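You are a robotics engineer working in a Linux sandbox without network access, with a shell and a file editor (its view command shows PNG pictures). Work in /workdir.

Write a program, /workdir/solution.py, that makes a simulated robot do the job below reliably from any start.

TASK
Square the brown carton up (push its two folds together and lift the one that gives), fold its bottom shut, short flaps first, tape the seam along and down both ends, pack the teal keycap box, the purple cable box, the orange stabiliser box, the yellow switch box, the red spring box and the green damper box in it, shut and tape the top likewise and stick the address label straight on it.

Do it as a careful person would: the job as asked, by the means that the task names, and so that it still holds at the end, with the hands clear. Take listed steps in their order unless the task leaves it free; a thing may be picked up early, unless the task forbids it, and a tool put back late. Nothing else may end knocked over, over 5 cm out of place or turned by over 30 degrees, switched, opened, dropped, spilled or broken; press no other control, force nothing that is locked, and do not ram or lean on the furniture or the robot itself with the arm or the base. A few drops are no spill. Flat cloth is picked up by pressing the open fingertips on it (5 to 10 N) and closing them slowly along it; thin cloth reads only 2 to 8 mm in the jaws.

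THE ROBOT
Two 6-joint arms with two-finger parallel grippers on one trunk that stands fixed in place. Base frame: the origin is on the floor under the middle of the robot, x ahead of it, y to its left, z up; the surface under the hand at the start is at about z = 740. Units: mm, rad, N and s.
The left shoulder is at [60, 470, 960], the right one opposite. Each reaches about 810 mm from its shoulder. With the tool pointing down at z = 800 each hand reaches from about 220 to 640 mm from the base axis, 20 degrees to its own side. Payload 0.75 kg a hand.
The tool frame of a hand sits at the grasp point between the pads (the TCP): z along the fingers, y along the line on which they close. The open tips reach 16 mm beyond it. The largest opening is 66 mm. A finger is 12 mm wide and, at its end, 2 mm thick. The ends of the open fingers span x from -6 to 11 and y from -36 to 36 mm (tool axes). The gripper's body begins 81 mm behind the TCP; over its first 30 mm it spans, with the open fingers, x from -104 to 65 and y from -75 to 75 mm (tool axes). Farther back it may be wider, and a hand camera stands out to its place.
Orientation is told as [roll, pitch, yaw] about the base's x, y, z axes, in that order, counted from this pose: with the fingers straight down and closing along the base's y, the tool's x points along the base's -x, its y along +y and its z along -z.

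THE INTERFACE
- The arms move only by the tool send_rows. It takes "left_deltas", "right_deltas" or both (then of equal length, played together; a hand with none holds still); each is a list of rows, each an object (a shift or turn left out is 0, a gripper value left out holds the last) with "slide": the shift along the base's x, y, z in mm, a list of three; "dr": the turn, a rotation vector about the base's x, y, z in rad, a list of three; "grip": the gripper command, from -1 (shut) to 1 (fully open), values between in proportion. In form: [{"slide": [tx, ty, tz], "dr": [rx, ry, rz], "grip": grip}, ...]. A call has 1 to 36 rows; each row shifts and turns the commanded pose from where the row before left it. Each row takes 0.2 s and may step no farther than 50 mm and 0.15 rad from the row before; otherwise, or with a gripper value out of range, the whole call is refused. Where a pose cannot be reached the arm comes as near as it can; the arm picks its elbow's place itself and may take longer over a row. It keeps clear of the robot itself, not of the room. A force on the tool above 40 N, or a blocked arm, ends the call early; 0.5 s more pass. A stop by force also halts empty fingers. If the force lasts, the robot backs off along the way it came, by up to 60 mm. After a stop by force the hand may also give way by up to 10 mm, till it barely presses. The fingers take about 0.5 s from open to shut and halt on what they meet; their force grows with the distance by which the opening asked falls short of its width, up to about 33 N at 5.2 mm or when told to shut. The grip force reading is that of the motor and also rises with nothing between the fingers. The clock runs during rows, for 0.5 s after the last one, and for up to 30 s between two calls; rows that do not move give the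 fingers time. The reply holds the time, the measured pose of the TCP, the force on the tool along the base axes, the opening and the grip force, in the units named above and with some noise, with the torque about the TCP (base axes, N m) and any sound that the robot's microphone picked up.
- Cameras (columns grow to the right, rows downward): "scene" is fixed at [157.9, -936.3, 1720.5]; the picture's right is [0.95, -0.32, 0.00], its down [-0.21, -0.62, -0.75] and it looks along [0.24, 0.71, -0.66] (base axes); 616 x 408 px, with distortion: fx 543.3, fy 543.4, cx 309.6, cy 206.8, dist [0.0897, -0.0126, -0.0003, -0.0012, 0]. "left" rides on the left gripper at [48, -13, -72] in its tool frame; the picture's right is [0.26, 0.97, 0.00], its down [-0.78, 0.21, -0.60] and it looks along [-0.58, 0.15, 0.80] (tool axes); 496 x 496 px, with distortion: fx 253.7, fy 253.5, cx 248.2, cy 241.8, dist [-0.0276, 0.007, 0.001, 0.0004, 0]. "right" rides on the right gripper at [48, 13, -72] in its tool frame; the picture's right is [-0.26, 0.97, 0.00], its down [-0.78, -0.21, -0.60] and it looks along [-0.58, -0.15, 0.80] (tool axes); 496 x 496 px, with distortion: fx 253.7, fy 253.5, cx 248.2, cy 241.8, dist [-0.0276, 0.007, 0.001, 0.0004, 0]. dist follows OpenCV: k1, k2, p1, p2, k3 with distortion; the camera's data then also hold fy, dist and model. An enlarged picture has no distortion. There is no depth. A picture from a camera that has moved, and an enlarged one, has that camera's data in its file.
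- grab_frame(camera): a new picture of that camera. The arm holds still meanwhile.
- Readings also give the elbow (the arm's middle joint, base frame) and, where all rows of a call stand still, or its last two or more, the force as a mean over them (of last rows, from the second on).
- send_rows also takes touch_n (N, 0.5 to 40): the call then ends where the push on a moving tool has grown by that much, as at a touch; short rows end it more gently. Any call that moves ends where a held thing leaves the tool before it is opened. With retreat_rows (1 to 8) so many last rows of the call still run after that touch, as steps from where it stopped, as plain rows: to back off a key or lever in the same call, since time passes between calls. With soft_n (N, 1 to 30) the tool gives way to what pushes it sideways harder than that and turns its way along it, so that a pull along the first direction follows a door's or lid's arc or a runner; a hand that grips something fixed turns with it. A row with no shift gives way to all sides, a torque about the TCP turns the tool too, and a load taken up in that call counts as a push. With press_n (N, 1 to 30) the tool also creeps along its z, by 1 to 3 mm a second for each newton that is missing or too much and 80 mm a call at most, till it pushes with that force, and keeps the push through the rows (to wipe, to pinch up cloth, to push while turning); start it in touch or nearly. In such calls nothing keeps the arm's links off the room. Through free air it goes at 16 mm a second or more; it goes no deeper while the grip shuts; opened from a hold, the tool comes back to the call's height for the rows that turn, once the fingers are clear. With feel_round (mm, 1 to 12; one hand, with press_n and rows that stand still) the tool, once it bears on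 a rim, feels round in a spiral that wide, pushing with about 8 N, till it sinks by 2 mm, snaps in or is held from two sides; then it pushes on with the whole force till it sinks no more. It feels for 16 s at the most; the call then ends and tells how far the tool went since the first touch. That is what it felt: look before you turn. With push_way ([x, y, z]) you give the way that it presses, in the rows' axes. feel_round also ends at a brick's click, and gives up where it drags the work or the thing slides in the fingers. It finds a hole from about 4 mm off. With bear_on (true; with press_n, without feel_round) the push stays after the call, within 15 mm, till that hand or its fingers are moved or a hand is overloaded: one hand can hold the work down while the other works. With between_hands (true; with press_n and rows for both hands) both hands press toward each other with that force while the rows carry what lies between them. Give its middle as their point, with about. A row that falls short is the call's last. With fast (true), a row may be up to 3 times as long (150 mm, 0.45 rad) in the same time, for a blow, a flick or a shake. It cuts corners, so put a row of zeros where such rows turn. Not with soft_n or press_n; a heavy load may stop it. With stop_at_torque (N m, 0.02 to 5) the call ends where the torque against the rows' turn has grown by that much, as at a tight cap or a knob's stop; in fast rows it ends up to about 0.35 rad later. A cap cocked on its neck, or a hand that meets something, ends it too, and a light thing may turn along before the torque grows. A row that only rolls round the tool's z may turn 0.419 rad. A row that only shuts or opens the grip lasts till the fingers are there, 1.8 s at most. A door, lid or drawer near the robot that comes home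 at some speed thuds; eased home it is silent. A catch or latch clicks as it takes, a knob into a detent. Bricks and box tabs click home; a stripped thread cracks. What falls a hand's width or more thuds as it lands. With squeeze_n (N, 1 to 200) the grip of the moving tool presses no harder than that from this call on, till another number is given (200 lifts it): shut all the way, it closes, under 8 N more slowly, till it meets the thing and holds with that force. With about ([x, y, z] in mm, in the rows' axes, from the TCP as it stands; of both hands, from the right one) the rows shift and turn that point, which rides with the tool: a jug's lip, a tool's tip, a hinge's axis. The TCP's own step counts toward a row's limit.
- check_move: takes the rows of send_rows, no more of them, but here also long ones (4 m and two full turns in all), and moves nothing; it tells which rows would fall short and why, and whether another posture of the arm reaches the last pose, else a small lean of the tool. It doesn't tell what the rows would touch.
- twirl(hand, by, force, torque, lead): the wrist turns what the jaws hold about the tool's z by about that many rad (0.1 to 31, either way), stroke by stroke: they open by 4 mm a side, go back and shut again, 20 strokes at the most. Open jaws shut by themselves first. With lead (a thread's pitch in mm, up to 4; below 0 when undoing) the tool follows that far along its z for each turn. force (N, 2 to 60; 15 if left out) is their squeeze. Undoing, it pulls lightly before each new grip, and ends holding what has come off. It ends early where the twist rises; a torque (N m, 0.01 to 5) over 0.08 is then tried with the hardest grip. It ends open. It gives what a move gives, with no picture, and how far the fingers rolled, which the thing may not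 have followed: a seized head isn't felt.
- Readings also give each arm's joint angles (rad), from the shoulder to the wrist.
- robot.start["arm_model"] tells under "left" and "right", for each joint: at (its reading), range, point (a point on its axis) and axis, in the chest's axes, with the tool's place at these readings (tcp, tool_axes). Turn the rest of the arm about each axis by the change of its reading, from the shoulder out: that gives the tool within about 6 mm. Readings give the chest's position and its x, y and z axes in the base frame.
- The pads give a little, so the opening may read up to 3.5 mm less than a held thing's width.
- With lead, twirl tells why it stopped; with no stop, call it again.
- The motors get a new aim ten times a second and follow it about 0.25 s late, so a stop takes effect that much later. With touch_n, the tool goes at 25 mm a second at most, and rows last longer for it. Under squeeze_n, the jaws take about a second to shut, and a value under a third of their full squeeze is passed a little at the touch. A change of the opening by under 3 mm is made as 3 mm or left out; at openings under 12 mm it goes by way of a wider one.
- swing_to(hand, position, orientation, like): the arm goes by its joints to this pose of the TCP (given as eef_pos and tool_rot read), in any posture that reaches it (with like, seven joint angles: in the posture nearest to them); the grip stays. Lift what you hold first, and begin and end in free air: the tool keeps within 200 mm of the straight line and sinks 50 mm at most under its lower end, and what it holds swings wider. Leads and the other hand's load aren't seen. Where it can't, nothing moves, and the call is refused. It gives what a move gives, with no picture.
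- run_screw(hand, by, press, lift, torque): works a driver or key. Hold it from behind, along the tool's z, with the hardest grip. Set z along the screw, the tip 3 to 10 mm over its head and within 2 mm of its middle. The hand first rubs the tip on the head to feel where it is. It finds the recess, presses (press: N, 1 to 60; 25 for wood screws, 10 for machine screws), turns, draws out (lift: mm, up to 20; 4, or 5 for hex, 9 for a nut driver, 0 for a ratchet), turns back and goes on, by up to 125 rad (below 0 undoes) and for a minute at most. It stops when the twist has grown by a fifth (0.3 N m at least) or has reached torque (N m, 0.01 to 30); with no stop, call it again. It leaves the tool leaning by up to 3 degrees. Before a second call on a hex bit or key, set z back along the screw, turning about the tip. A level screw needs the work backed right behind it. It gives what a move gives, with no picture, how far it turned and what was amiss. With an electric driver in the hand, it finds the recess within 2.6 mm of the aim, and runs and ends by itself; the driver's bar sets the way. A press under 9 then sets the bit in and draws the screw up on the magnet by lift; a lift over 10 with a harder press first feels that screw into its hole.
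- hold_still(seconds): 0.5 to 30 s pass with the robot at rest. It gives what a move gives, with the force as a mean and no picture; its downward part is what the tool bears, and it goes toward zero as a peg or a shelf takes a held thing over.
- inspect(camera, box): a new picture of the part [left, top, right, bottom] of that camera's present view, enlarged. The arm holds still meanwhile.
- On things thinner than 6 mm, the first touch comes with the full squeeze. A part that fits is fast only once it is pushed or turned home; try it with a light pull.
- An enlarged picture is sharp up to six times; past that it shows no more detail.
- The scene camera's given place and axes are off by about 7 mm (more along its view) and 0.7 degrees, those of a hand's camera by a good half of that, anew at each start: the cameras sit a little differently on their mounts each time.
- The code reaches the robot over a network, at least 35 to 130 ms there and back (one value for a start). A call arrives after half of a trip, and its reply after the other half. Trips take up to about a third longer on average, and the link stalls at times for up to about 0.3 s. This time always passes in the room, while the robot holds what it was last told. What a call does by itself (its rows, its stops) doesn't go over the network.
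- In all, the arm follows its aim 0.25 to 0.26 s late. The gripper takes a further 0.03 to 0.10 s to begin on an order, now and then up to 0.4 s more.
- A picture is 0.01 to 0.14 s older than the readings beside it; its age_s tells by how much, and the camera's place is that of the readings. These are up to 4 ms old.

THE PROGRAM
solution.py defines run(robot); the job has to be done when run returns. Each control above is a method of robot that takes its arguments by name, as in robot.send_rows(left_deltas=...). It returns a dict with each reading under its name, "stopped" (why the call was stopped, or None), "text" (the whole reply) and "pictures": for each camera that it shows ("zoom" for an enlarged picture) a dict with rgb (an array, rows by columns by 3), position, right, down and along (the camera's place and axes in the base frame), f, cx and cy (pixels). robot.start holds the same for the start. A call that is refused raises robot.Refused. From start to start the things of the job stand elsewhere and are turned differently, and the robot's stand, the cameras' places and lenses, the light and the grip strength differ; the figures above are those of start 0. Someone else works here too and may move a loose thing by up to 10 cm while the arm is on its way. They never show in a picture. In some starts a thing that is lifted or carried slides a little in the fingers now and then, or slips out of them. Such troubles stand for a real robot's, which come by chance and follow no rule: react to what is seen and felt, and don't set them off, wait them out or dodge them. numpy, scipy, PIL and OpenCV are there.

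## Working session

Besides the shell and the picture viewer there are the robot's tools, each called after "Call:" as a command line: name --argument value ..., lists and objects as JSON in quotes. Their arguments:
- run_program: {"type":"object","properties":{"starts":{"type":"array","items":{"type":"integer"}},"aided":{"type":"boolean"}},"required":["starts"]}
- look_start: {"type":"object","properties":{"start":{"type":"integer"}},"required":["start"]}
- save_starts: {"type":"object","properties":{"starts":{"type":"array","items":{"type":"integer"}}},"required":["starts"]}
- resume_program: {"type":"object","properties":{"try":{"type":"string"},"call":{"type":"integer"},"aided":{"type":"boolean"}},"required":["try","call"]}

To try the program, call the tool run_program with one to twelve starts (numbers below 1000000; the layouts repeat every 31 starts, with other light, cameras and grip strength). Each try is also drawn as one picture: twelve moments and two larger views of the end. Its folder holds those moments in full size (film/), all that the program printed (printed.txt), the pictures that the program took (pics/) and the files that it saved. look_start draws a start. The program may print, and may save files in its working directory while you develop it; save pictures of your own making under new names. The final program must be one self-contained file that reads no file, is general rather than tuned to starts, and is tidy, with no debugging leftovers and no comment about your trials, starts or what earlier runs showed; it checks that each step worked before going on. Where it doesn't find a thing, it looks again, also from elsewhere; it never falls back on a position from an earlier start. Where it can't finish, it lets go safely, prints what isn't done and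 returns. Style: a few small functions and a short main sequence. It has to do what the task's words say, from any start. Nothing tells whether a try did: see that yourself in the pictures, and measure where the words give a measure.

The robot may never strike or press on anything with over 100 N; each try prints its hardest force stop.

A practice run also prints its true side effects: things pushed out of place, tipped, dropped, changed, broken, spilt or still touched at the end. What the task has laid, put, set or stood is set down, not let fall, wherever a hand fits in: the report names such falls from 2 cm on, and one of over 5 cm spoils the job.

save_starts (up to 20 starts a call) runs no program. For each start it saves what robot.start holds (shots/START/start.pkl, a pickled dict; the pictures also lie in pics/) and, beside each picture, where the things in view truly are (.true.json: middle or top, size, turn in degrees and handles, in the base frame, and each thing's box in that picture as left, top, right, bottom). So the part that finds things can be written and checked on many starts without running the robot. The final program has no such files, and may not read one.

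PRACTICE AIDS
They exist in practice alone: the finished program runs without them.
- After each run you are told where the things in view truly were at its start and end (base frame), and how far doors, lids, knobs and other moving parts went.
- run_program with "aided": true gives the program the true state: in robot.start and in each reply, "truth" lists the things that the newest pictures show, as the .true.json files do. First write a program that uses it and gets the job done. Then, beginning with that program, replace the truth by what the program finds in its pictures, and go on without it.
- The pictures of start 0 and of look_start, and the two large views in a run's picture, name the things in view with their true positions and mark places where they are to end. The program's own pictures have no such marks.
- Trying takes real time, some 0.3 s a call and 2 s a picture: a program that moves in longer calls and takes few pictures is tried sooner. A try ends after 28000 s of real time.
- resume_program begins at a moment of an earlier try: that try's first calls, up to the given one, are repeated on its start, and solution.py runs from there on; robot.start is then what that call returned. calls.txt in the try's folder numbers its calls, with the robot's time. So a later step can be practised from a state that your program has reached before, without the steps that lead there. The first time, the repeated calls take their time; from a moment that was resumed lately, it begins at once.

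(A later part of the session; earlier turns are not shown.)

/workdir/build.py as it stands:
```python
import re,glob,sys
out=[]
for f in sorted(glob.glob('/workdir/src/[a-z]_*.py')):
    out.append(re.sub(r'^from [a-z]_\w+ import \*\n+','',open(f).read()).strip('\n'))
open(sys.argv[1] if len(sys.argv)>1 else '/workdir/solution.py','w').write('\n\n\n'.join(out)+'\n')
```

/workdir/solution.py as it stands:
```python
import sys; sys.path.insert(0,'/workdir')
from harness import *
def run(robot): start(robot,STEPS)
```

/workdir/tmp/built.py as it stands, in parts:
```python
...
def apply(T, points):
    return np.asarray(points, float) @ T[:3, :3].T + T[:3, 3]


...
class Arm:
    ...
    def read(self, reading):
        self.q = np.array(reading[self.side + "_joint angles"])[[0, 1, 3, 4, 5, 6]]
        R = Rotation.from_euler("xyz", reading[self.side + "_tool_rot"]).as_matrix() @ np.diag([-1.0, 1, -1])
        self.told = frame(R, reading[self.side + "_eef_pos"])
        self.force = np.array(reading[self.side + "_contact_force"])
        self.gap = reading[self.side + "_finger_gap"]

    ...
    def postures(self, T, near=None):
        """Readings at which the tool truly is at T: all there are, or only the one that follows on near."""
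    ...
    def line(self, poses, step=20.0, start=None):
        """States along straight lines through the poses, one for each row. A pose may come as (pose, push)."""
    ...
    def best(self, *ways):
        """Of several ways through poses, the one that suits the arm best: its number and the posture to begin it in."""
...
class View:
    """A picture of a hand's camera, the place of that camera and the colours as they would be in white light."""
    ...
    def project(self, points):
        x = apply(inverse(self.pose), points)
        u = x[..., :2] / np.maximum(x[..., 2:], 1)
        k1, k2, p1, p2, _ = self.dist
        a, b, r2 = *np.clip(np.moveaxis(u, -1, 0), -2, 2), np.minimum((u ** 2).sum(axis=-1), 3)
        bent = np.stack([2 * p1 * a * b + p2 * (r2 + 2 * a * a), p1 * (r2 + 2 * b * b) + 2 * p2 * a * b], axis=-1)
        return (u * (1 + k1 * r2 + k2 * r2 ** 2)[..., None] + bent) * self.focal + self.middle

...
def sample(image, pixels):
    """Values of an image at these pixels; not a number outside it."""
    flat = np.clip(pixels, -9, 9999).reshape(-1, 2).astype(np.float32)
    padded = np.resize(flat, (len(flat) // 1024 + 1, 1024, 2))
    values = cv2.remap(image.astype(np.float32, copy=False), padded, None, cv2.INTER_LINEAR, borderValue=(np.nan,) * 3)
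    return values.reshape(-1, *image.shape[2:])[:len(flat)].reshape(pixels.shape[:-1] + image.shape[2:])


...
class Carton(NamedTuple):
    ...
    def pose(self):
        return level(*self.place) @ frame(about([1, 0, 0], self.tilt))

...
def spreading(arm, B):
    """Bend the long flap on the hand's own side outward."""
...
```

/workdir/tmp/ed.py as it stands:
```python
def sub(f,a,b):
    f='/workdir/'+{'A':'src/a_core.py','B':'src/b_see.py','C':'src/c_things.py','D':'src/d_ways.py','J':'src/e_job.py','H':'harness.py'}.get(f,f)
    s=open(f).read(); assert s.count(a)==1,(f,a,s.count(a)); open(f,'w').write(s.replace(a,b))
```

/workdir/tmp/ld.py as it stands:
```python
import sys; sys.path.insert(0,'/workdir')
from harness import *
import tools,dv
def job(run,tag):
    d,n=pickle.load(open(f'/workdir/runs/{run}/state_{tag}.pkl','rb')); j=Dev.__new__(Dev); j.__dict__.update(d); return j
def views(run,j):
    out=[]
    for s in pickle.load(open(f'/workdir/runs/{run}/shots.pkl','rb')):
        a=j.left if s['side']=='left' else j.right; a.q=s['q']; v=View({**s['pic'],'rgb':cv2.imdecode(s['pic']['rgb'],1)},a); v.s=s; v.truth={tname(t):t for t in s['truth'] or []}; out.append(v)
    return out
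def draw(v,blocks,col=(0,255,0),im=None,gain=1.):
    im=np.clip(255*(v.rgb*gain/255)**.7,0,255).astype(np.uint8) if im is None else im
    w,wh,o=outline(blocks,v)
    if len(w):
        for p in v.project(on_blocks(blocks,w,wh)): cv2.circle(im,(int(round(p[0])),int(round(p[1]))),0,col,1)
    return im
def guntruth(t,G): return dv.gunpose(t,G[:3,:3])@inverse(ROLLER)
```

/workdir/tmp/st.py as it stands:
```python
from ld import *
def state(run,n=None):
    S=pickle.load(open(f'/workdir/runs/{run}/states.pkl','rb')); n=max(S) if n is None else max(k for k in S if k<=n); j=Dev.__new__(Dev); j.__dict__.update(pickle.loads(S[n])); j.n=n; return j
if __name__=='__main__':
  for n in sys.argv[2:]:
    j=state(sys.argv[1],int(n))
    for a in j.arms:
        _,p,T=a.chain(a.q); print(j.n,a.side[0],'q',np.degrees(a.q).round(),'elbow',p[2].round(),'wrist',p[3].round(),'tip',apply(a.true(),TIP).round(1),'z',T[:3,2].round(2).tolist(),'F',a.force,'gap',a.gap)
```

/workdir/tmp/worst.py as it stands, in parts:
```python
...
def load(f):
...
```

Call:
run_program --starts '[21,22,23,24]' --aided true

```text
start 21: the program ran to its end; ended at 1040 s after 386 calls; force stops 0; side effects: none; picture: runs/106_start21/film.png
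truly, at the start (base frame, mm): brown carton middle [431.0, 34.0, 742.0], turned -114.0 degrees; teal keycap box middle [334.0, 281.0, 758.0], turned -134.0 degrees; brown carton inside top [392.0, 51.0, 823.0], turned -114.0 degrees; purple cable box middle [583.0, 243.0, 758.0], turned 82.0 degrees; orange stabiliser box middle [474.0, 230.0, 758.0], turned -111.0 degrees; yellow switch box middle [364.0, 417.0, 758.0], turned -176.0 degrees; red spring box middle [509.0, 340.0, 758.0], turned -77.0 degrees; green damper box middle [444.0, 418.0, 758.0], turned -8.0 degrees; address label middle [602.0, -470.0, 815.0], turned -95.0 degrees; brown carton back bottom flap middle [285.0, -77.0, 751.0], turned to 0.0 degrees (shut 90.0, open 0.0); brown carton right bottom flap middle [275.0, -111.0, 745.0], turned to -0.0 degrees (shut 90.0, open 0.0); brown carton back wall middle [367.0, -112.0, 751.0], turned to 178.0 degrees (shut 90.0, open 0.0); brown carton front bottom flap middle [350.0, 70.0, 742.0], turned to 0.0 degrees (shut 90.0, open 0.0); brown carton right wall middle [353.0, -145.0, 745.0], turned to 2.0 degrees (shut 90.0, open 0.0); brown carton left bottom flap middle [367.0, 100.0, 748.0], turned to 0.0 degrees (shut 90.0, open 0.0); brown carton left wall middle [445.0, 66.0, 748.0], turned to 2.0 degrees (shut 90.0, open 0.0)
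truly, at the end (base frame, mm): brown carton middle [346.0, -47.0, 790.0], turned 157.0 degrees; address label middle [385.0, -18.0, 840.0], turned -113.0 degrees; blue tape gun middle [454.0, -303.0, 769.0], turned 3.0 degrees
truly, parts that move: brown carton back bottom flap turns from 90 (shut) to 0 (open) degrees: 0 at the start, -1.9 to 90.3 on the way, 90 at the end; brown carton right bottom flap turns from 90 (shut) to 0 (open) degrees: -0 at the start, -0 to 148.4 on the way, 89.7 at the end; brown carton back wall turns from 90 (shut) to 0 (open) degrees: 178 at the start, 45 to 178 on the way, 92.4 at the end; brown carton front bottom flap turns from 90 (shut) to 0 (open) degrees: 0 at the start, 0 to 90.3 on the way, 90 at the end; brown carton right wall turns from 90 (shut) to 0 (open) degrees: 2 at the start, 2 to 135 on the way, 87.6 at the end; brown carton left bottom flap turns from 90 (shut) to 0 (open) degrees: 0 at the start, 0 to 149 on the way, 89.7 at the end; brown carton left wall turns from 90 (shut) to 0 (open) degrees: 2 at the start, 2 to 97.1 on the way, 87.6 at the end; brown carton right top flap turns from 90 (shut) to 0 (open) degrees: -0 at the start, -0 to 148.8 on the way, 89.9 at the end
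 793. -20.] skew 92 [1. 1. 1. 0.] [0.84, 0.34] | err [-1.83  2.99  2.64] [0.02 0.05 0.78] skew 88 bb90 bt0 fb90 ft0 lb89
  497 == 9 turn the carton over done at call 181
  533   carton [363.  28. 792. -20.] skew 92 [-57.   0. -57.  -1.] [0.77, 0.62, 0.6, 0.42] | err [-0.56  4.87  2.16] [ 0.05 -0.07  0.57] skew 88 bt-56 fb90 ft-56 rb89
  533 == 10 open it wide done at call 191
  547   carton [363.  29. 790. -20.] skew 92 [-56.  -0. -52.  -1.] [0.9] | err [-0.15  5.13 -0.21] [ 0.   -0.09  0.5 ] skew 88 bt-56 ft-56 rb89
  562 == 11 pack the teal box done at call 207
  584   carton [371.  35. 789. -19.] skew 92 [-55.  -1. -50.  -1.] [0.95] | err [-0.71  5.29 -1.2 ] [ 0.02 -0.01  0.5 ] skew 88 bt-56 ft-55
  608 == 12 pack the purple box done at call 225
  627   carton [371.  35. 789. -19.] skew 92 [-56.  -1. -50.  -1.] [0.98]
  641 == 13 pack the orange box done at call 242
  656   carton [373.  34. 789. -19.] skew 92 [-56.  -1. -50.  -1.] [0.93] | err [-0.26  5.2  -1.14] [-0.    0.05  0.4 ] skew 88 bt-56 ft-56
  674 == 14 pack the yellow box done at call 259
  690   carton [374.  36. 789. -18.] skew 92 [-56.  -2. -50.  -1.] [0.91] | err [-0.48  5.58 -1.17] [0.   0.04 0.51] skew 87 bt-56 ft-55
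  704 == 15 pack the red box done at call 275
  722   carton [374.  35. 789. -18.] skew 92 [-56.  -2. -51.  -1.] [0.94] | err [-0.3   4.83 -1.1 ] [0.02 0.03 0.32] skew 88 bt-56 ft-55
  735 == 16 pack the green box done at call 291
  740   carton [374.  36. 791. -18.] skew 92 [-57.  -2. -55.  -0.] [0.77] | err [-0.45  5.76  0.7 ] [ 0.01 -0.1   0.49] skew 88 bt-56 ft-55 lt-1 rb89
  821   carton [378.  30. 792. -23.] skew 92 [49. 92. 52. 92.] [0.85, 0.71, 0.64, 0.44] | err [-1.12  2.79  1.84] [ 0.07 -0.09  0.7 ] skew 88 bt50 fb90 ft49 lt88 rb89 rt88
  821 == 17 shut the top done at call 312
  840   carton [378.  31. 792. -23.] skew 93 [49. 92. 52. 92.] [0.78] | err [-0.97  3.85  2.39] [0.02 0.01 0.93] skew 87 bt50 ft49 rt88
  862    >> 330 heard: rip, snap, rip, rip
  899    >> 340 heard: snap
  912   carton [378.  31. 793. -23.] skew 92 [90. 92. 90. 92.] [0.68] | err [-0.63  3.36  3.26] [ 0.02 -0.03  0.86] skew 88 bt90 ft90 lt90 rt90
  918 == 18 tape the top done at call 346
  932   gun put aside [0. 0.] -10
  932 == 19 put the tape gun back done at call 352
  944   note label [ 604. -467.  817.] err [ 5.05 -0.01  2.47] 0.6
  991 == 20 stick the label on done at call 372
 1020 == 21 smooth it down done at call 380
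 1023 peered at call 382
 1033 peered at call 385
 1040 END

start 22: the program ran to its end; ended at 1011 s after 403 calls; force stops 0; side effects: none; picture: runs/106_start22/film.png
truly, at the start (base frame, mm): brown carton middle [476.0, 90.0, 742.0], turned -90.0 degrees; teal keycap box middle [396.0, 305.0, 758.0], turned -86.0 degrees; brown carton inside top [434.0, 90.0, 823.0], turned -90.0 degrees; purple cable box middle [683.0, 295.0, 758.0], turned 152.0 degrees; orange stabiliser box middle [554.0, 335.0, 758.0], turned -169.0 degrees; yellow switch box middle [450.0, 494.0, 758.0], turned -175.0 degrees; red spring box middle [579.0, 240.0, 758.0], turned 17.0 degrees; green damper box middle [632.0, 474.0, 758.0], turned -75.0 degrees; address label middle [561.0, -400.0, 815.0], turned -90.0 degrees; brown carton back bottom flap middle [387.0, -70.0, 751.0], turned to 0.0 degrees (shut 90.0, open 0.0); brown carton right bottom flap middle [391.0, -105.0, 745.0], turned to -0.0 degrees (shut 90.0, open 0.0); brown carton back wall middle [476.0, -70.0, 751.0], turned to 178.0 degrees (shut 90.0, open 0.0); brown carton right wall middle [476.0, -105.0, 745.0], turned to 2.0 degrees (shut 90.0, open 0.0); brown carton front bottom flap middle [387.0, 90.0, 742.0], turned to 0.0 degrees (shut 90.0, open 0.0); brown carton left bottom flap middle [391.0, 125.0, 748.0], turned to 0.0 degrees (shut 90.0, open 0.0); brown carton back top flap middle [565.0, -70.0, 751.0], turned to 0.0 degrees (shut 90.0, open 0.0)
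truly, at the end (base frame, mm): brown carton middle [347.0, -50.0, 790.0], turned 160.0 degrees; address label middle [381.0, -16.0, 840.0], turned -110.0 degrees
truly, parts that move: brown carton back bottom flap turns from 90 (shut) to 0 (open) degrees: 0 at the start, -2 to 90.3 on the way, 90 at the end; brown carton right bottom flap turns from 90 (shut) to 0 (open) degrees: -0 at the start, -0 to 149.6 on the way, 89.7 at the end; brown carton back wall turns from 90 (shut) to 0 (open) degrees: 178 at the start, 45 to 178 on the way, 92.4 at the end; brown carton right wall turns from 90 (shut) to 0 (open) degrees: 2 at the start, 2 to 135 on the way, 87.6 at the end; brown carton front bottom flap turns from 90 (shut) to 0 (open) degrees: 0 at the start, 0 to 90.3 on the way, 90 at the end; brown carton left bottom flap turns from 90 (shut) to 0 (open) degrees: 0 at the start, 0 to 148.2 on the way, 89.7 at the end; brown carton back top flap turns from 90 (shut) to 0 (open) degrees: 0 at the start, -96.1 to 90.3 on the way, 90.1 at the end; brown carton left wall turns from 90 (shut) to 0 (open) degrees: 2 at the start, 2 to 96.7 on the way, 87.6 at the end
(row 20: the arm can't take that pose from this posture; short by
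  523   carton [361.  26. 793. -19.] skew 92 [-57.   1. -56.  -0.] [0.75, 0.61, 0.5, 0.35] | err [ 4.19 -0.6   2.57] [ 0.03 -0.08 -0.32] skew 88 bt-55 fb90 ft-56 rb89
  523 == 10 open it wide done at call 196
  538   carton [361.  27. 790. -19.] skew 92 [-57.  -0. -51.  -1.] [0.91] | err [ 4.41 -0.42  0.06] [-0.   -0.01 -0.39] skew 88 bt-55 ft-56
  557 == 11 pack the teal box done at call 213
  597   carton [364.  31. 789. -18.] skew 92 [-56.  -1. -50.  -1.] [0.91] | err [ 4.72  0.19 -0.88] [ 0.02 -0.01 -0.27] skew 88 bt-55 ft-56
  611 == 12 pack the purple box done at call 243
  624   carton [364.  30. 789. -18.] skew 92 [-56.  -1. -50.  -1.] [0.87] | err [ 4.96  0.36 -0.99] [ 0.01 -0.   -0.32] skew 87 bt-55 ft-56
  637 == 13 pack the orange box done at call 259
  651   carton [365.  30. 789. -18.] skew 92 [-56.  -1. -49.  -1.] [0.94] | err [ 4.01  0.78 -1.38] [-0.27  0.3   0.1 ] skew 86 ft-56
  668 == 14 pack the yellow box done at call 276
  682   carton [365.  30. 789. -18.] skew 92 [-56.  -2. -49.  -1.] [0.91] | err [ 4.13  0.77 -1.56] [-0.27  0.3   0.16] skew 86 ft-56
  695 == 15 pack the red box done at call 292
  710   carton [365.  30. 789. -18.] skew 92 [-56.  -2. -49.  -1.] [0.92]
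  722 == 16 pack the green box done at call 308
  726   carton [365.  30. 791. -18.] skew 92 [-57.  -2. -55.  -0.] [0.75] | err [ 4.1  -0.01  1.39] [ 0.   -0.08 -0.28] skew 87 bt-55 ft-56 lt-1 rb89
  806   carton [371.  27. 791. -22.] skew 92 [49. 92. 52. 92.] [0.83, 0.62, 0.65, 0.39] | err [ 4.41 -1.99  1.06] [ 0.03 -0.05 -0.23] skew 88 bt51 fb90 ft48 lt88 rb89 rt88
  806 == 17 shut the top done at call 329
  812   note gun [ 496. -279.  769.] err [-6.18 -1.29  0.  ] 0.2
  824   carton [372.  26. 791. -21.] skew 92 [49. 92. 54. 92.] [0.92] | err [ 5.72 -2.89  1.09] [ 0.01  0.06 -0.05] skew 88 bt51 ft48 rt88
  846    >> 347 heard: rip, snap, rip, rip
  882    >> 357 heard: snap, rip, snap
  891   carton [379.  25. 792. -21.] skew 92 [90. 92. 90. 92.] [0.88] | err [ 4.37 -1.3   2.33] [ 0.03 -0.01 -0.29] skew 88 bt90 ft90 lt90 rt90
  895 == 18 tape the top done at call 363
  908 == 19 put the tape gun back done at call 369
  918   note label [ 562. -405.  818.] err [-5.15 -2.32  2.58] -0.3
  920   note label [ 562. -405.  818.] err [-5.18 -2.2   2.6 ] -0.4
  963 == 20 stick the label on done at call 389
  992 == 21 smooth it down done at call 397
  995 peered at call 399
 1005 peered at call 402
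 1011 END

start 23: the program ran to its end; ended at 1087 s after 423 calls; force stops 0; side effects: none; picture: runs/106_start23/film.png
truly, at the start (base frame, mm): brown carton middle [426.0, -10.0, 742.0], turned -90.0 degrees; teal keycap box middle [313.0, 174.0, 758.0], turned -122.0 degrees; brown carton inside top [384.0, -10.0, 823.0], turned -90.0 degrees; purple cable box middle [418.0, 181.0, 758.0], turned -74.0 degrees; orange stabiliser box middle [619.0, 166.0, 758.0], turned -114.0 degrees; yellow switch box middle [301.0, 293.0, 758.0], turned -151.0 degrees; red spring box middle [616.0, 268.0, 758.0], turned 78.0 degrees; green damper box middle [442.0, 358.0, 758.0], turned -78.0 degrees; address label middle [511.0, -500.0, 815.0], turned -90.0 degrees; brown carton front bottom flap middle [337.0, -10.0, 742.0], turned to 0.0 degrees (shut 90.0, open 0.0); brown carton left bottom flap middle [341.0, 25.0, 748.0], turned to 0.0 degrees (shut 90.0, open 0.0); brown carton back bottom flap middle [337.0, -170.0, 751.0], turned to 0.0 degrees (shut 90.0, open 0.0); brown carton left wall middle [426.0, 25.0, 748.0], turned to 2.0 degrees (shut 90.0, open 0.0); brown carton right bottom flap middle [341.0, -205.0, 745.0], turned to -0.0 degrees (shut 90.0, open 0.0); brown carton back wall middle [426.0, -170.0, 751.0], turned to 178.0 degrees (shut 90.0, open 0.0); brown carton left top flap middle [511.0, 25.0, 748.0], turned to 0.0 degrees (shut 90.0, open 0.0)
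truly, at the end (base frame, mm): brown carton middle [336.0, -49.0, 790.0], turned 156.0 degrees; address label middle [376.0, -19.0, 840.0], turned -114.0 degrees; blue tape gun middle [446.0, -375.0, 769.0], turned 0.0 degrees; label feeder middle [537.0, -500.0, 777.0], turned -90.0 degrees
truly, parts that move: brown carton front bottom flap turns from 90 (shut) to 0 (open) degrees: 0 at the start, 0 to 90.3 on the way, 90 at the end; brown carton left bottom flap turns from 90 (shut) to 0 (open) degrees: 0 at the start, 0 to 148.8 on the way, 89.7 at the end; brown carton back bottom flap turns from 90 (shut) to 0 (open) degrees: 0 at the start, -2 to 90.3 on the way, 90 at the end; brown carton left wall turns from 90 (shut) to 0 (open) degrees: 2 at the start, 2 to 96.5 on the way, 87.6 at the end; brown carton right bottom flap turns from 90 (shut) to 0 (open) degrees: -0 at the start, -0 to 149.8 on the way, 89.7 at the end; brown carton back wall turns from 90 (shut) to 0 (open) degrees: 178 at the start, 45 to 178 on the way, 92.4 at the end; brown carton left top flap turns from 90 (shut) to 0 (open) degrees: 0 at the start, -1.5 to 100 on the way, 89.9 at the end; brown carton back top flap turns from 90 (shut) to 0 (open) degrees: 0 at the start, -96.1 to 90.3 on the way, 90.1 at the end
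ne at call 216
  600   carton [364.  27. 790. -20.] skew 92 [-56.  -1. -48.  -1.] [0.91] | err [ 5.19 -2.59 -0.34] [ 0.02  0.03 -0.29] skew 87 bt-55 ft-55
  619 == 12 pack the purple box done at call 234
  662   carton [364.  26. 789. -20.] skew 92 [-56.  -1. -48.  -1.] [0.9] | err [ 5.36 -2.7  -0.68] [ 0.02  0.02 -0.07] skew 87 bt-55 ft-56
  676 == 13 pack the orange box done at call 265
  690   carton [370.  24. 790. -20.] skew 92 [-56.  -1. -47.  -1.] [0.92] | err [ 5.33 -2.82 -0.21] [-0.09  0.01 -0.37] skew 88 bb90 bt-55 ft-56 rb89
  702 == 14 pack the yellow box done at call 281
  738   carton [369.  24. 789. -20.] skew 92 [-56.  -3. -48.  -1.] [0.88] | err [ 4.55 -2.3  -0.52] [ 0.03 -0.   -0.16] skew 87 bt-55 ft-56 lt-1
  752 == 15 pack the red box done at call 311
  766   carton [370.  24. 789. -20.] skew 92 [-56.  -3. -48.  -1.] [0.86] | err [ 4.66 -2.14 -0.81] [ 0.03  0.03 -0.18] skew 87 bt-55 ft-56
  778 == 16 pack the green box done at call 327
  783   carton [369.  24. 791. -20.] skew 92 [-56.  -2. -54.  -1.] [0.82] | err [ 4.5  -3.04  1.09] [-0.   -0.07 -0.2 ] skew 87 bt-55 ft-56 lt-1 rb89
  834    >> 340 right hand out of reach, approached as far as the arm can: row 25 (row 25: the arm can't take that pose from this posture; short b
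  864   carton [374.  21. 790. -24.] skew 92 [49. 92. 51. 92.] [0.8, 0.71, 0.59, 0.45] | err [ 4.2  -3.42  0.49] [ 0.02 -0.08 -0.38] skew 87 bt51 fb90 ft49 lt88 rb89 rt89
  864 == 17 shut the top done at call 348
  871   note gun [ 447. -376.  769.] err [-5.19 -1.09  0.  ] -0.1
  883   carton [375.  22. 790. -24.] skew 93 [49. 92. 52. 92.] [0.76] | err [ 5.64 -2.96  0.3 ] [ 0.    0.06 -0.32] skew 87 bt51 ft49 rt89
  886    >> 360 left hand out of reach, approached as far as the arm can: row 10 (row 10: the arm can't take that pose from this posture; short by
  906    >> 367 heard: rip, snap, rip, rip
  941    >> 376 heard: rip, snap, rip
  943    >> 377 heard: snap
  956   carton [375.  23. 792. -24.] skew 93 [90. 92. 90. 92.] [0.69] | err [ 6.13 -2.8   1.74] [ 0.01 -0.02 -0.51] skew 88 bt90 ft90 lt90 rt90
  962 == 18 tape the top done at call 383
  976   gun put aside [0. 0.] -10
  976 == 19 put the tape gun back done at call 389
  989   note label [ 511. -506.  817.] err [-5.51 -2.7   1.89] -0.1
  990   note label [ 511. -506.  817.] err [-5.57 -2.84  2.21] -0.1
 1037 == 20 stick the label on done at call 409
 1066 == 21 smooth it down done at call 417
 1070 peered at call 419
 1080 peered at call 422
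 1087 END

start 24: the program ran to its end; ended at 1083 s after 425 calls; force stops 0; side effects: none; picture: runs/106_start24/film.png
truly, at the start (base frame, mm): brown carton middle [476.0, -10.0, 742.0], turned -90.0 degrees; teal keycap box middle [359.0, 170.0, 758.0], turned 171.0 degrees; brown carton inside top [434.0, -10.0, 823.0], turned -90.0 degrees; purple cable box middle [666.0, 184.0, 758.0], turned 100.0 degrees; orange stabiliser box middle [342.0, 285.0, 758.0], turned 148.0 degrees; yellow switch box middle [416.0, 385.0, 758.0], turned -56.0 degrees; red spring box middle [486.0, 227.0, 758.0], turned 163.0 degrees; green damper box middle [574.0, 388.0, 758.0], turned -40.0 degrees; address label middle [561.0, -500.0, 815.0], turned -90.0 degrees; brown carton left bottom flap middle [391.0, 25.0, 748.0], turned to 0.0 degrees (shut 90.0, open 0.0); brown carton front bottom flap middle [387.0, -10.0, 742.0], turned to 0.0 degrees (shut 90.0, open 0.0); brown carton back bottom flap middle [387.0, -170.0, 751.0], turned to 0.0 degrees (shut 90.0, open 0.0); brown carton left wall middle [476.0, 25.0, 748.0], turned to 2.0 degrees (shut 90.0, open 0.0); brown carton back wall middle [476.0, -170.0, 751.0], turned to 178.0 degrees (shut 90.0, open 0.0); brown carton left top flap middle [561.0, 25.0, 748.0], turned to 0.0 degrees (shut 90.0, open 0.0); brown carton front top flap middle [565.0, -10.0, 742.0], turned to 0.0 degrees (shut 90.0, open 0.0)
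truly, at the end (base frame, mm): brown carton middle [333.0, -55.0, 790.0], turned 161.0 degrees; address label middle [370.0, -20.0, 840.0], turned -109.0 degrees; blue tape gun middle [495.0, -371.0, 769.0], turned 21.0 degrees
truly, parts that move: brown carton left bottom flap turns from 90 (shut) to 0 (open) degrees: 0 at the start, 0 to 149 on the way, 89.7 at the end; brown carton front bottom flap turns from 90 (shut) to 0 (open) degrees: 0 at the start, 0 to 90.3 on the way, 90 at the end; brown carton back bottom flap turns from 90 (shut) to 0 (open) degrees: 0 at the start, -2 to 90.3 on the way, 90 at the end; brown carton left wall turns from 90 (shut) to 0 (open) degrees: 2 at the start, 2 to 96.3 on the way, 89.7 at the end; brown carton back wall turns from 90 (shut) to 0 (open) degrees: 178 at the start, 45 to 178 on the way, 90.3 at the end; brown carton left top flap turns from 90 (shut) to 0 (open) degrees: 0 at the start, 0 to 100.1 on the way, 89.9 at the end; brown carton front top flap turns from 90 (shut) to 0 (open) degrees: 0 at the start, -100.5 to 90.3 on the way, 90.2 at the end; brown carton back top flap turns from 90 (shut) to 0 (open) degrees: 0 at the start, -94.9 to 90.3 on the way, 90 at the end
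= 9 turn the carton over done at call 207
  576   carton [363.  29. 793. -20.] skew 92 [-58.   0. -55.  -1.] [0.77, 0.65, 0.45, 0.32] | err [4.31 2.76 3.09] [ 0.09 -0.08 -0.03] skew 88 bt-54 fb90 ft-58 rb89
  576 == 10 open it wide done at call 217
  591   carton [363.  30. 793. -20.] skew 92 [-58.  -1. -49.  -1.] [0.9] | err [4.45 3.51 2.8 ] [0.02 0.01 0.13] skew 87 bt-54 ft-58
  608 == 11 pack the teal box done at call 233
  625   seat purple [0. 0. 0.] [0. 0. 0.]
  645   carton [366.  32. 792. -19.] skew 92 [-58.  -1. -48.  -1.] [0.88] | err [4.55 2.74 2.36] [-0.11  0.04  0.07] skew 88 bb90 bt-54 ft-57 rb89
  662 == 12 pack the purple box done at call 263
  677   carton [366.  33. 792. -19.] skew 92 [-58.  -1. -47.  -1.] [0.89] | err [4.43 3.18 2.21] [-0.11  0.02  0.01] skew 88 bb90 bt-54 ft-57
  690 == 13 pack the orange box done at call 279
  703   carton [369.  32. 792. -19.] skew 92 [-58.  -1. -48.  -1.] [0.9] | err [4.46 2.97 2.22] [0.03 0.07 0.06] skew 87 bt-54 ft-57
  718 == 14 pack the yellow box done at call 295
  732   carton [369.  32. 792. -19.] skew 92 [-57.  -1. -48.  -1.] [0.91] | err [4.52 3.13 1.99] [ 0.04  0.03 -0.04] skew 87 bt-54 ft-57
  746 == 15 pack the red box done at call 311
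  762   carton [369.  33. 792. -19.] skew 92 [-58.  -2. -48.  -1.] [0.9]
  775 == 16 pack the green box done at call 327
  780   carton [369.  32. 793. -19.] skew 92 [-58.  -0. -55.  -1.] [0.78] | err [4.57 3.01 3.41] [-0.   -0.12 -0.06] skew 87 bt-54 ft-57 rb89
  860   carton [363.  24. 793. -19.] skew 90 [49. 92. 52. 92.] [0.73, 0.62, 0.55, 0.41] | err [3.72 2.64 2.94] [ 0.11 -0.04 -0.12] skew 90 bt51 fb90 ft47 lt87 rt87
  860 == 17 shut the top done at call 348
  882   carton [364.  25. 792. -19.] skew 90 [47. 92. 55. 92.] [0.72] | err [4.2  3.26 2.42] [0.03 0.02 0.31] skew 90 bt51 ft47 rt87
  910    >> 368 heard: rip, snap, rip, rip
  946    >> 377 heard: rip, snap, rip
  948    >> 378 heard: snap
  957   carton [363.  25. 792. -19.] skew 90 [90. 92. 90. 92.] [0.74] | err [4.35 2.54 2.19] [ 0.   -0.    0.31] skew 90 bt90 ft90 lt89 rt90
  961 == 18 tape the top done at call 384
  981   gun put aside [0. 0.] 10
  981 == 19 put the tape gun back done at call 391
 1028    >> 409 right hand out of reach, approached as far as the arm can: row 15 (row 15: the arm can't take that pose from this posture; short b
 1034 == 20 stick the label on done at call 411
 1063 == 21 smooth it down done at call 419
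 1066 peered at call 421
 1076 peered at call 424
 1083 END
```

```bash
cd /workdir; grep -E "MISHAP|Mishap|heard|>>|seat|steep" runs/106_start2*/printed.txt | cut -c14-130 | sed 's/\/printed.txt//'; python3 - <<'E'
import cv2,glob,numpy as np,re
ims=[]
for s in (21,22,23,24):
    z=sorted(glob.glob(f'/workdir/runs/106_start{s}/pics/*zoom*.png')); ims+=[cv2.putText(cv2.resize((255*(cv2.imread(x)/255)**.7).astype(np.uint8),(400,340)),str(s),(5,20),0,.6,(0,255,0)) for x in z]
while len(ims)%4: ims.append(np.zeros_like(ims[0]))
cv2.imwrite('/workdir/tmp/m.png',np.vstack([np.hstack(ims[i:i+4]) for i in range(0,len(ims),4)]))
E
```

```text
t21:  390    >> 151 heard: snap
t21:  862    >> 330 heard: rip, snap, rip, rip
t21:  899    >> 340 heard: snap
t22:  386    >> 156 heard: snap
t22:  454    >> 178 right hand out of reach, approached as far as the arm can: row 24 (row 24: the arm ca
t22:  492    >> 187 left hand out of reach, approached as far as the arm can: row 20 (row 20: the arm can
t22:  846    >> 347 heard: rip, snap, rip, rip
t22:  882    >> 357 heard: snap, rip, snap
t23:  401    >> 153 heard: snap
t23:  512    >> 184 left hand out of reach, approached as far as the arm can: row 22 (row 22: the arm can
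t23:  513    >> 185 left hand out of reach, approached as far as the arm can: row 2 (row 2: the arm can't
t23:  514    >> 186 left hand out of reach, approached as far as the arm can: row 2 (row 2: the arm can't
t23:  514 MISHAP at call 186 perform:144 < fold:397 < spread_flaps:505
t23:Mishap: the left arm did not get to its place
t23:  834    >> 340 right hand out of reach, approached as far as the arm can: row 25 (row 25: the arm ca
t23:  886    >> 360 left hand out of reach, approached as far as the arm can: row 10 (row 10: the arm can
t23:  906    >> 367 heard: rip, snap, rip, rip
t23:  941    >> 376 heard: rip, snap, rip
t23:  943    >> 377 heard: snap
t24:  233    >> 104 right hand out of reach, approached as far as the arm can: row 2 (row 2: the arm woul
t24:  432    >> 175 heard: snap
t24:  625   seat purple [0. 0. 0.] [0. 0. 0.]
t24:  910    >> 368 heard: rip, snap, rip, rip
t24:  946    >> 377 heard: rip, snap, rip
t24:  948    >> 378 heard: snap
t24: 1028    >> 409 right hand out of reach, approached as far as the arm can: row 15 (row 15: the arm ca
```

View /workdir/tmp/m.png

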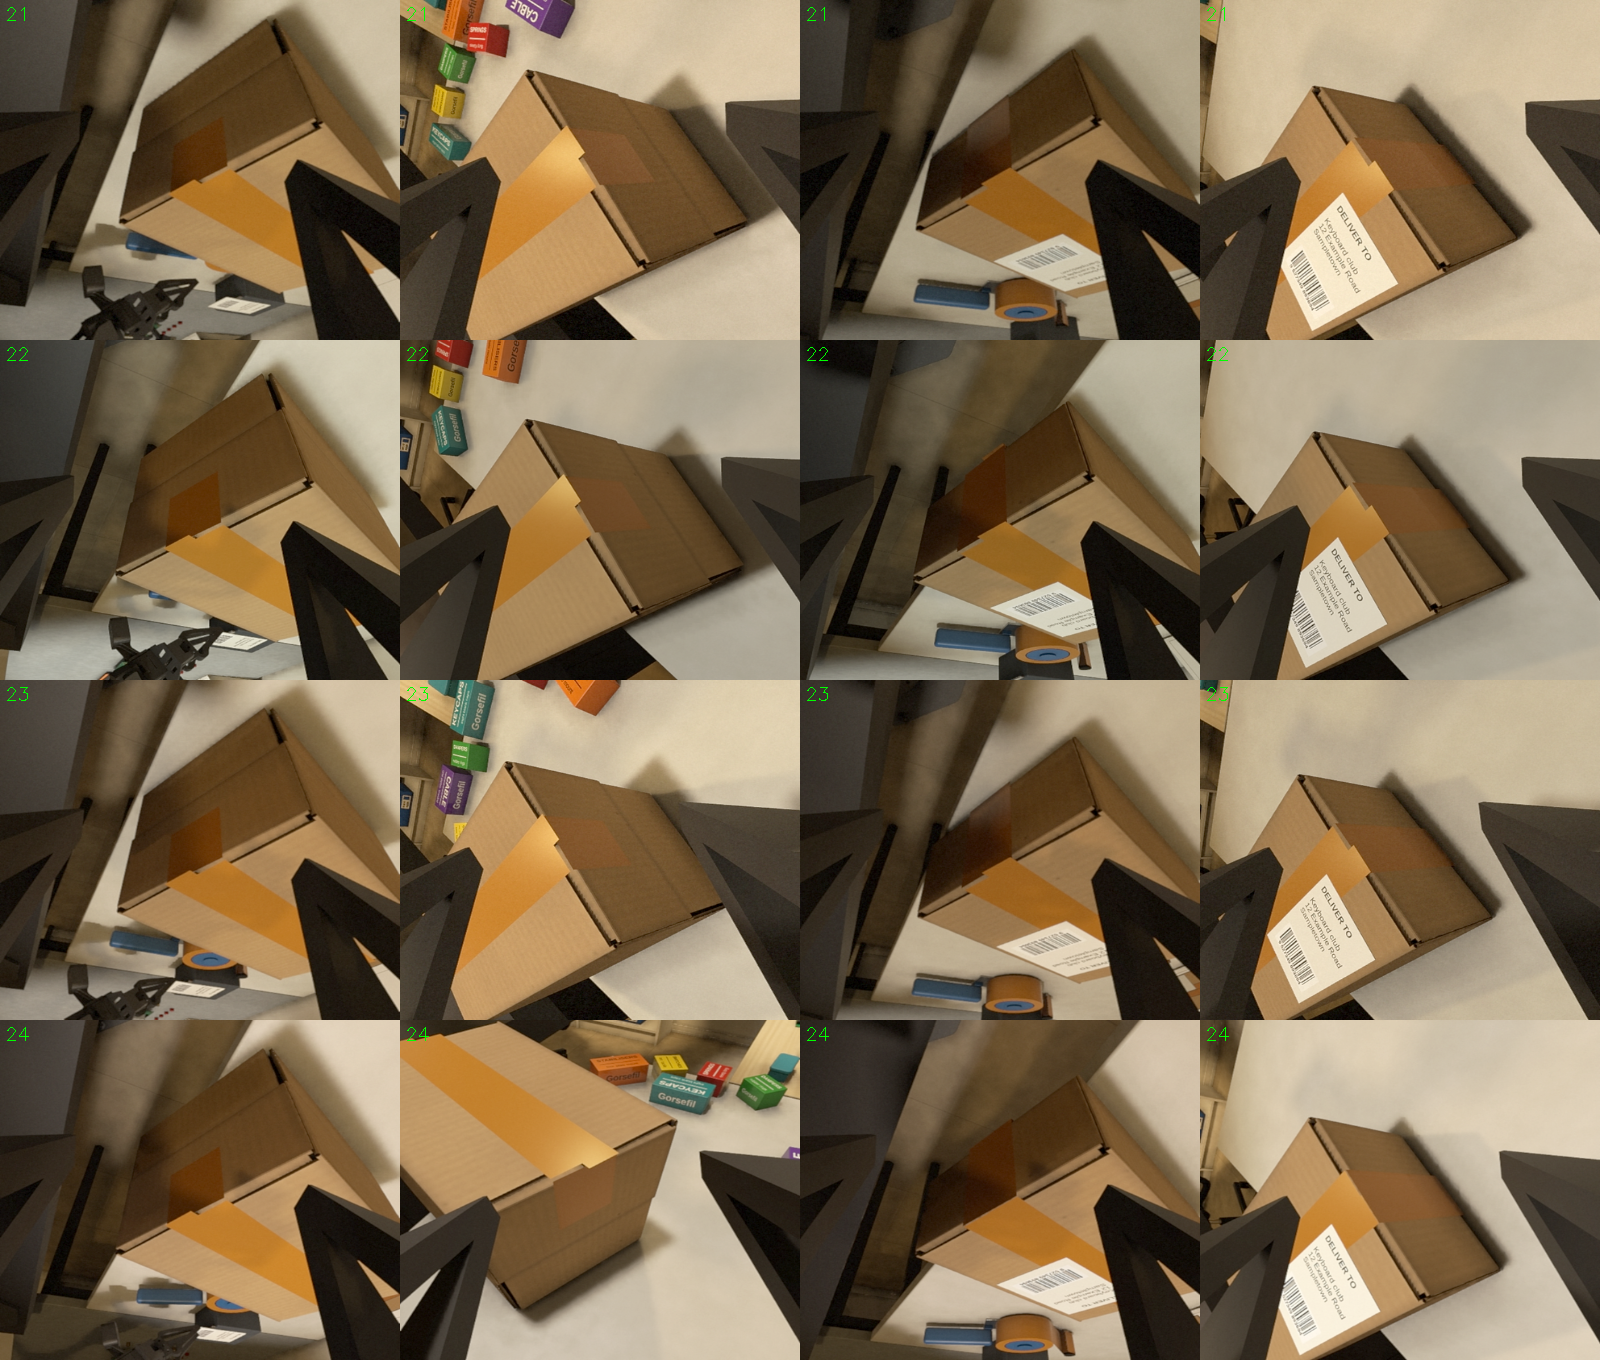

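```bash
cd /workdir/tmp; cat > walls.py <<'E'
from st import *
import json,re,glob,sys
rows=[]
for run in sys.argv[1:]:
    calls=list(map(int,re.findall(r'peered at call (\d+)',open(f'/workdir/runs/{run}/printed.txt').read()))); z=sorted(glob.glob(f'/workdir/runs/{run}/pics/*zoom*.png'))[-len(calls):]; ims=[]
    for k,(n,f) in enumerate(zip(calls,z)):
        j=state(run,n); a=j.arms[k%2]; c=json.load(open(f[:-3]+'json')); v=View({**c,'rgb':cv2.imread(f)[...,::-1]},a); s=(-1,1)[k%2]
        Y,Z=np.meshgrid(np.arange(-60,60,.4),np.arange(60,-60,-.4)); im=np.nan_to_num(sample(v.rgb,v.project(apply(j.carton.pose(),np.dstack([0*Y+118*s,Y,Z])))))
        im=np.clip(im*120/np.median(im[...,0]),0,255).astype(np.uint8)[...,::-1].copy()
        for t in range(-48,49,12): cv2.line(im,(0,int((60-t)/.4)),(40,int((60-t)/.4)),(0,255,0)); cv2.putText(im,str(t),(42,int((60-t)/.4)+4),0,.35,(0,255,0))
        ims.append(im)
    while len(ims)<4: ims.append(ims[0]*0)
    rows.append(np.hstack(ims))
cv2.imwrite('m.png',np.vstack(rows))
E
python3 walls.py 106_start21 106_start24 092_start26
```

```text
(no output)
```

View /workdir/tmp/m.png

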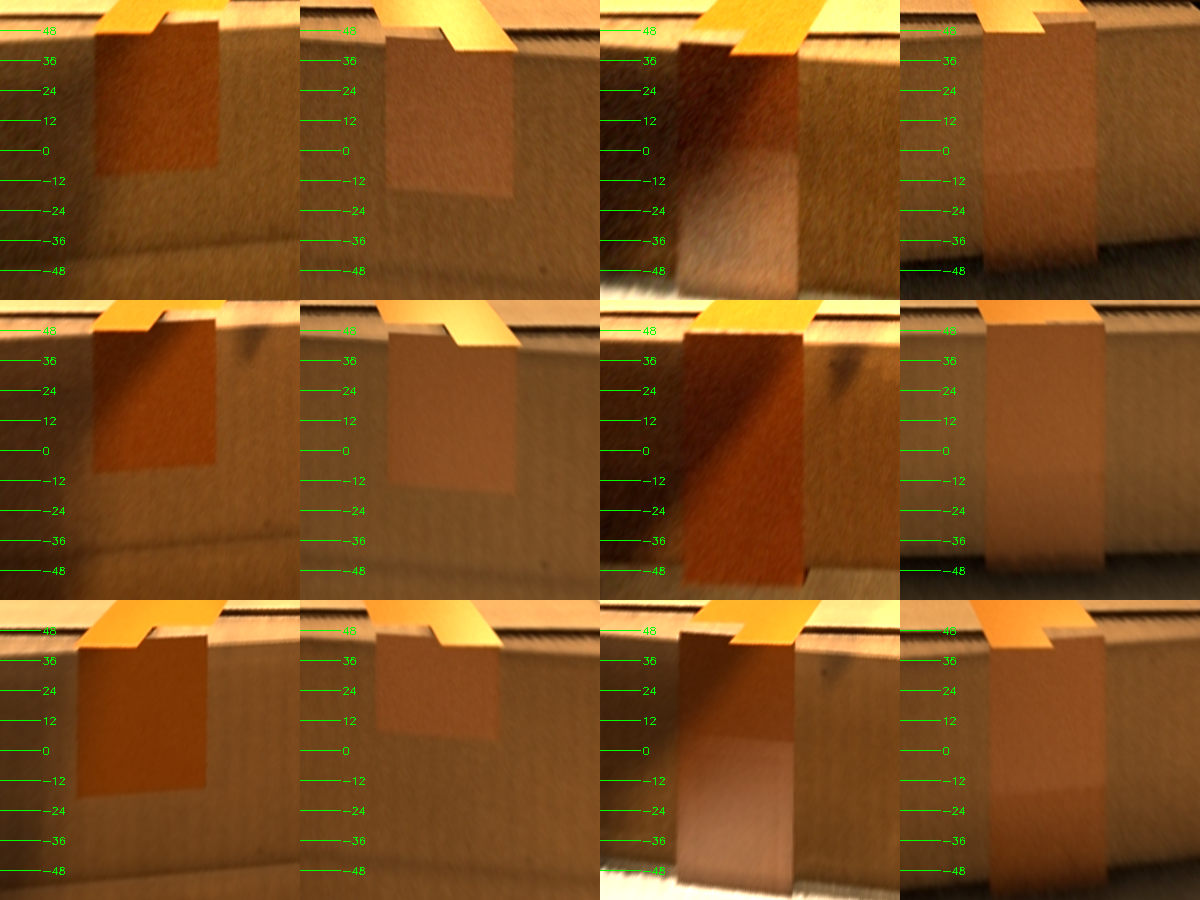

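```bash
cd /workdir/tmp; cat > sp.py <<'E'
from st import *
for run,n in (('106_start23',183),('106_start22',186)):
    j=state(run,n); L=j.left; print(j.n,np.degrees(L.q).round(),np.degrees(j.right.q).round())
    way,_=spreading(L,j.carton.pose()); k,q=L.best(way); print('goal',np.degrees(q).round())
    for i,s in enumerate(j.way(L,q)): print(i+1,np.degrees(s[:6]).round(),end=' | ')
    print()
for n in (187,188,189): j=state('106_start23',n); print(j.n,np.degrees(j.left.q).round())
E
python3 sp.py; grep -h "can't take" ../runs/106_start23/printed.txt | head -3
```

```text
183 [  17.  -17.  129. -112.  -57. -117.] [ 58.   1.  87.   1.  80. -15.]
goal [39. 23. 82. 34. 68.  4.]
1 [  17.  -16.  128. -108.  -55. -114.] | 2 [  18.  -15.  127. -104.  -53. -111.] | 3 [  19.  -14.  125. -101.  -50. -108.] | 4 [  19.  -14.  124.  -97.  -48. -105.] | 5 [  20.  -13.  123.  -93.  -46. -102.] | 6 [ 20. -13. 122. -90. -44. -99.] | 7 [ 21. -12. 121. -86. -42. -95.] | 8 [ 21. -11. 119. -82. -39. -92.] | 9 [ 22. -11. 118. -79. -37. -89.] | 10 [ 23. -10. 117. -75. -35. -86.] | 11 [ 23.  -9. 116. -71. -33. -83.] | 12 [ 24.  -9. 115. -68. -30. -80.] | 13 [ 24.  -8. 114. -64. -28. -77.] | 14 [ 25.  -7. 112. -60. -26. -74.] | 15 [ 25.  -7. 111. -57. -24. -71.] | 16 [ 26.  -6. 110. -53. -22. -68.] | 17 [ 27.  -6. 109. -49. -19. -65.] | 18 [ 27.  -5. 108. -46. -17. -62.] | 19 [ 27.  -5. 108. -46. -11. -62.] | 20 [ 27.  -5. 108. -46.  -6. -62.] | 21 [ 27.  -5. 108. -46.  -0. -62.] | 22 [ 27.  -5. 108. -46.   6. -62.] | 23 [ 28.  -4. 107. -42.   6. -59.] | 24 [ 28.  -4. 106. -39.   6. -56.] | 25 [ 29.  -3. 104. -36.   9. -54.] | 26 [ 29.  -1. 103. -32.  12. -51.] | 27 [ 30.   0. 102. -29.  15. -48.] | 28 [ 30.   1. 101. -25.  18. -45.] | 29 [ 31.   3. 100. -22.  20. -42.] | 30 [ 31.   4.  99.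 -18.  23. -39.] | 31 [ 32.   5.  98. -15.  26. -36.] | 32 [ 32.   7.  96. -11.  29. -33.] | 33 [ 33.   8.  95.  -8.  32. -31.] | 34 [ 33.   9.  94.  -5.  35. -28.] | 35 [ 34.  10.  93.  -1.  38. -25.] | 36 [ 35.  12.  92.   2.  41. -22.] | 37 [ 35.  13.  91.   6.  44. -19.] | 38 [ 36.  14.  90.   9.  47. -16.] | 39 [ 36.  16.  89.  13.  50. -13.] | 40 [ 37.  17.  87.  16.  53. -10.] | 41 [37. 18. 86. 20. 56. -8.] | 42 [38. 20. 85. 23. 59. -5.] | 43 [38. 21. 84. 27. 62. -2.] | 44 [39. 22. 83. 30. 65.  1.] | 45 [39. 23. 82. 34. 68.  4.] | 
186 [  18.  -16.  129. -114.  -54. -116.] [ 61.   0.  89.  -3.  78. -12.]
goal [40. 23. 82. 32. 69.  5.]
1 [  19.  -15.  127. -110.  -52. -113.] | 2 [  19.  -15.  126. -106.  -50. -110.] | 3 [  20.  -14.  125. -102.  -48. -107.] | 4 [  20.  -14.  124.  -99.  -46. -104.] | 5 [  21.  -13.  123.  -95.  -44. -101.] | 6 [ 22. -12. 121. -91. -41. -97.] | 7 [ 22. -12. 120. -87. -39. -94.] | 8 [ 23. -11. 119. -83. -37. -91.] | 9 [ 23. -10. 118. -80. -35. -88.] | 10 [ 24. -10. 117. -76. -33. -85.] | 11 [ 24.  -9. 115. -72. -30. -82.] | 12 [ 25.  -8. 114. -68. -28. -78.] | 13 [ 26.  -8. 113. -64. -26. -75.] | 14 [ 26.  -7. 112. -61. -24. -72.] | 15 [ 27.  -7. 111. -57. -22. -69.] | 16 [ 27.  -6. 109. -53. -19. -66.] | 17 [ 28.  -5. 108. -49. -17. -63.] | 18 [ 28.  -5. 108. -49. -11. -63.] | 19 [ 28.  -5. 108. -49.  -5. -63.] | 20 [ 28.  -5. 108. -49.   1. -63.] | 21 [ 28.  -5. 108. -49.   7. -63.] | 22 [ 28.  -5. 107. -47.   7. -60.] | 23 [ 29.  -4. 106. -44.   7. -58.] | 24 [ 29.  -4. 106. -41.   7. -56.] | 25 [ 30.  -3. 104. -38.  10. -53.] | 26 [ 30.  -1. 103. -34.  13. -50.] | 27 [ 31.  -0. 102. -31.  16. -47.] | 28 [ 31.   1. 101. -27.  19. -44.] | 29 [ 32.   3. 100. -24.  22. -41.] | 30 [ 32.   4.  99. -20.  25. -38.] | 31 [ 33.   5.  98. -17.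  28. -35.] | 32 [ 33.   6.  97. -13.  30. -33.] | 33 [ 34.   8.  96. -10.  33. -30.] | 34 [ 34.   9.  94.  -6.  36. -27.] | 35 [ 35.  10.  93.  -3.  39. -24.] | 36 [ 35.  12.  92.   1.  42. -21.] | 37 [ 36.  13.  91.   4.  45. -18.] | 38 [ 36.  14.  90.   7.  48. -15.] | 39 [ 37.  15.  89.  11.  51. -12.] | 40 [37. 17. 88. 14. 54. -9.] | 41 [38. 18. 87. 18. 57. -7.] | 42 [38. 19. 86. 21. 60. -4.] | 43 [39. 20. 84. 25. 63. -1.] | 44 [39. 22. 83. 28. 66.  2.] | 45 [40. 23. 82. 32. 69.  5.] | 
187 [ 57.  -8.  98.  -3.  79. -17.]
187 [ 57.  -8.  98.  -3.  79. -17.]
189 [ 57.  -8.  97.  -3.  79. -17.]
  512    >> 184 left hand out of reach, approached as far as the arm can: row 22 (row 22: the arm can't take that pose from this posture; short by
  513    >> 185 left hand out of reach, approached as far as the arm can: row 2 (row 2: the arm can't take that pose from this posture; short by 2
  514    >> 186 left hand out of reach, approached as far as the arm can: row 2 (row 2: the arm can't take that pose from this posture; short by 2
```

```bash
cd /workdir/tmp; (cd ..; for s in 23 5 18 28; do python3 harness.py $s > tmp/d0_$s.txt 2>&1 & done; wait); python3 - <<'E'
from ed import sub
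sub('A','''        """States on the way through postures, each joint turning evenly."""
        path, knots = [], [self.goal]
        for b in postures:
            a = knots[-1]
            if a[4] * b[4] < 0:          # the other joints wait while the wrist passes through straight
                straight = a + a[4] / (a[4] - b[4]) * (b - a)
''','''        """States on the way through postures, each joint turning evenly. The others wait while the wrist is nearly straight."""
        path, knots = [], [self.goal]
        for b in [np.r_[q[:4], np.copysign(max(abs(q[4]), 0.3), q[4]), q[5]] for q in postures[:-1]] + [postures[-1]]:
            a = knots[-1]
            if a[4] * b[4] < 0 or abs(a[4]) < 0.2:
                straight = a + (a[4] / (a[4] - b[4]) if a[4] * b[4] < 0 else 0) * (b - a)
''')
E
cd ..; for s in 23 5 18 28; do python3 harness.py $s > tmp/d1_$s.txt 2>&1 & done; wait; for s in 23 5 18 28; do diff <(cut -c7- tmp/d0_$s.txt | sed 's/at call.*//') <(cut -c7- tmp/d1_$s.txt| sed 's/at call.*//') | head -12; tail -1 tmp/d1_$s.txt; done; cd tmp; python3 sp.py | head -3 | cut -c500-1300
```

```text
  973 END
  960 END
 1008 END
  949 END


 | 14 [ 25.  -7. 112. -60. -20. -74.] | 15 [ 26.  -7. 111. -56. -17. -70.] | 16 [ 26.  -7. 111. -56. -11. -70.] | 17 [ 26.  -7. 111. -56.  -6. -70.] | 18 [ 26.  -7. 111. -56.   0. -70.] | 19 [ 26.  -7. 111. -56.   6. -70.] | 20 [ 26.  -7. 111. -56.  11. -70.] | 21 [ 26.  -7. 111. -56.  17. -70.] | 22 [ 26.  -6. 110. -53.  17. -68.] | 23 [ 27.  -6. 109. -49.  17. -65.] | 24 [ 27.  -5. 108. -46.  17. -62.] | 25 [ 28.  -4. 107. -42.  17. -59.] | 26 [ 28.  -4. 106. -39.  17. -56.] | 27 [ 29.  -2. 104. -35.  20. -53.] | 28 [ 29.  -1. 103. -32.  22. -50.] | 29 [ 30.   0. 102. -28.  25. -47.] | 30 [ 30.   2. 101. -25.  27. -44.] |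 31 [ 31.   3. 100. -21.  30. -41.] | 32 [ 31.   4.  98. -17.  32. -38.] | 33 [ 32.   6.  97. -14.  35. -35.] | 34 [ 33.   7.  96. -10.  38. -32.] | 35 [ 33.   8.  95.  -
```

```bash
cd /workdir; python3 build.py; cp solution.py old/built_107.py
```

```text
(no output)
```

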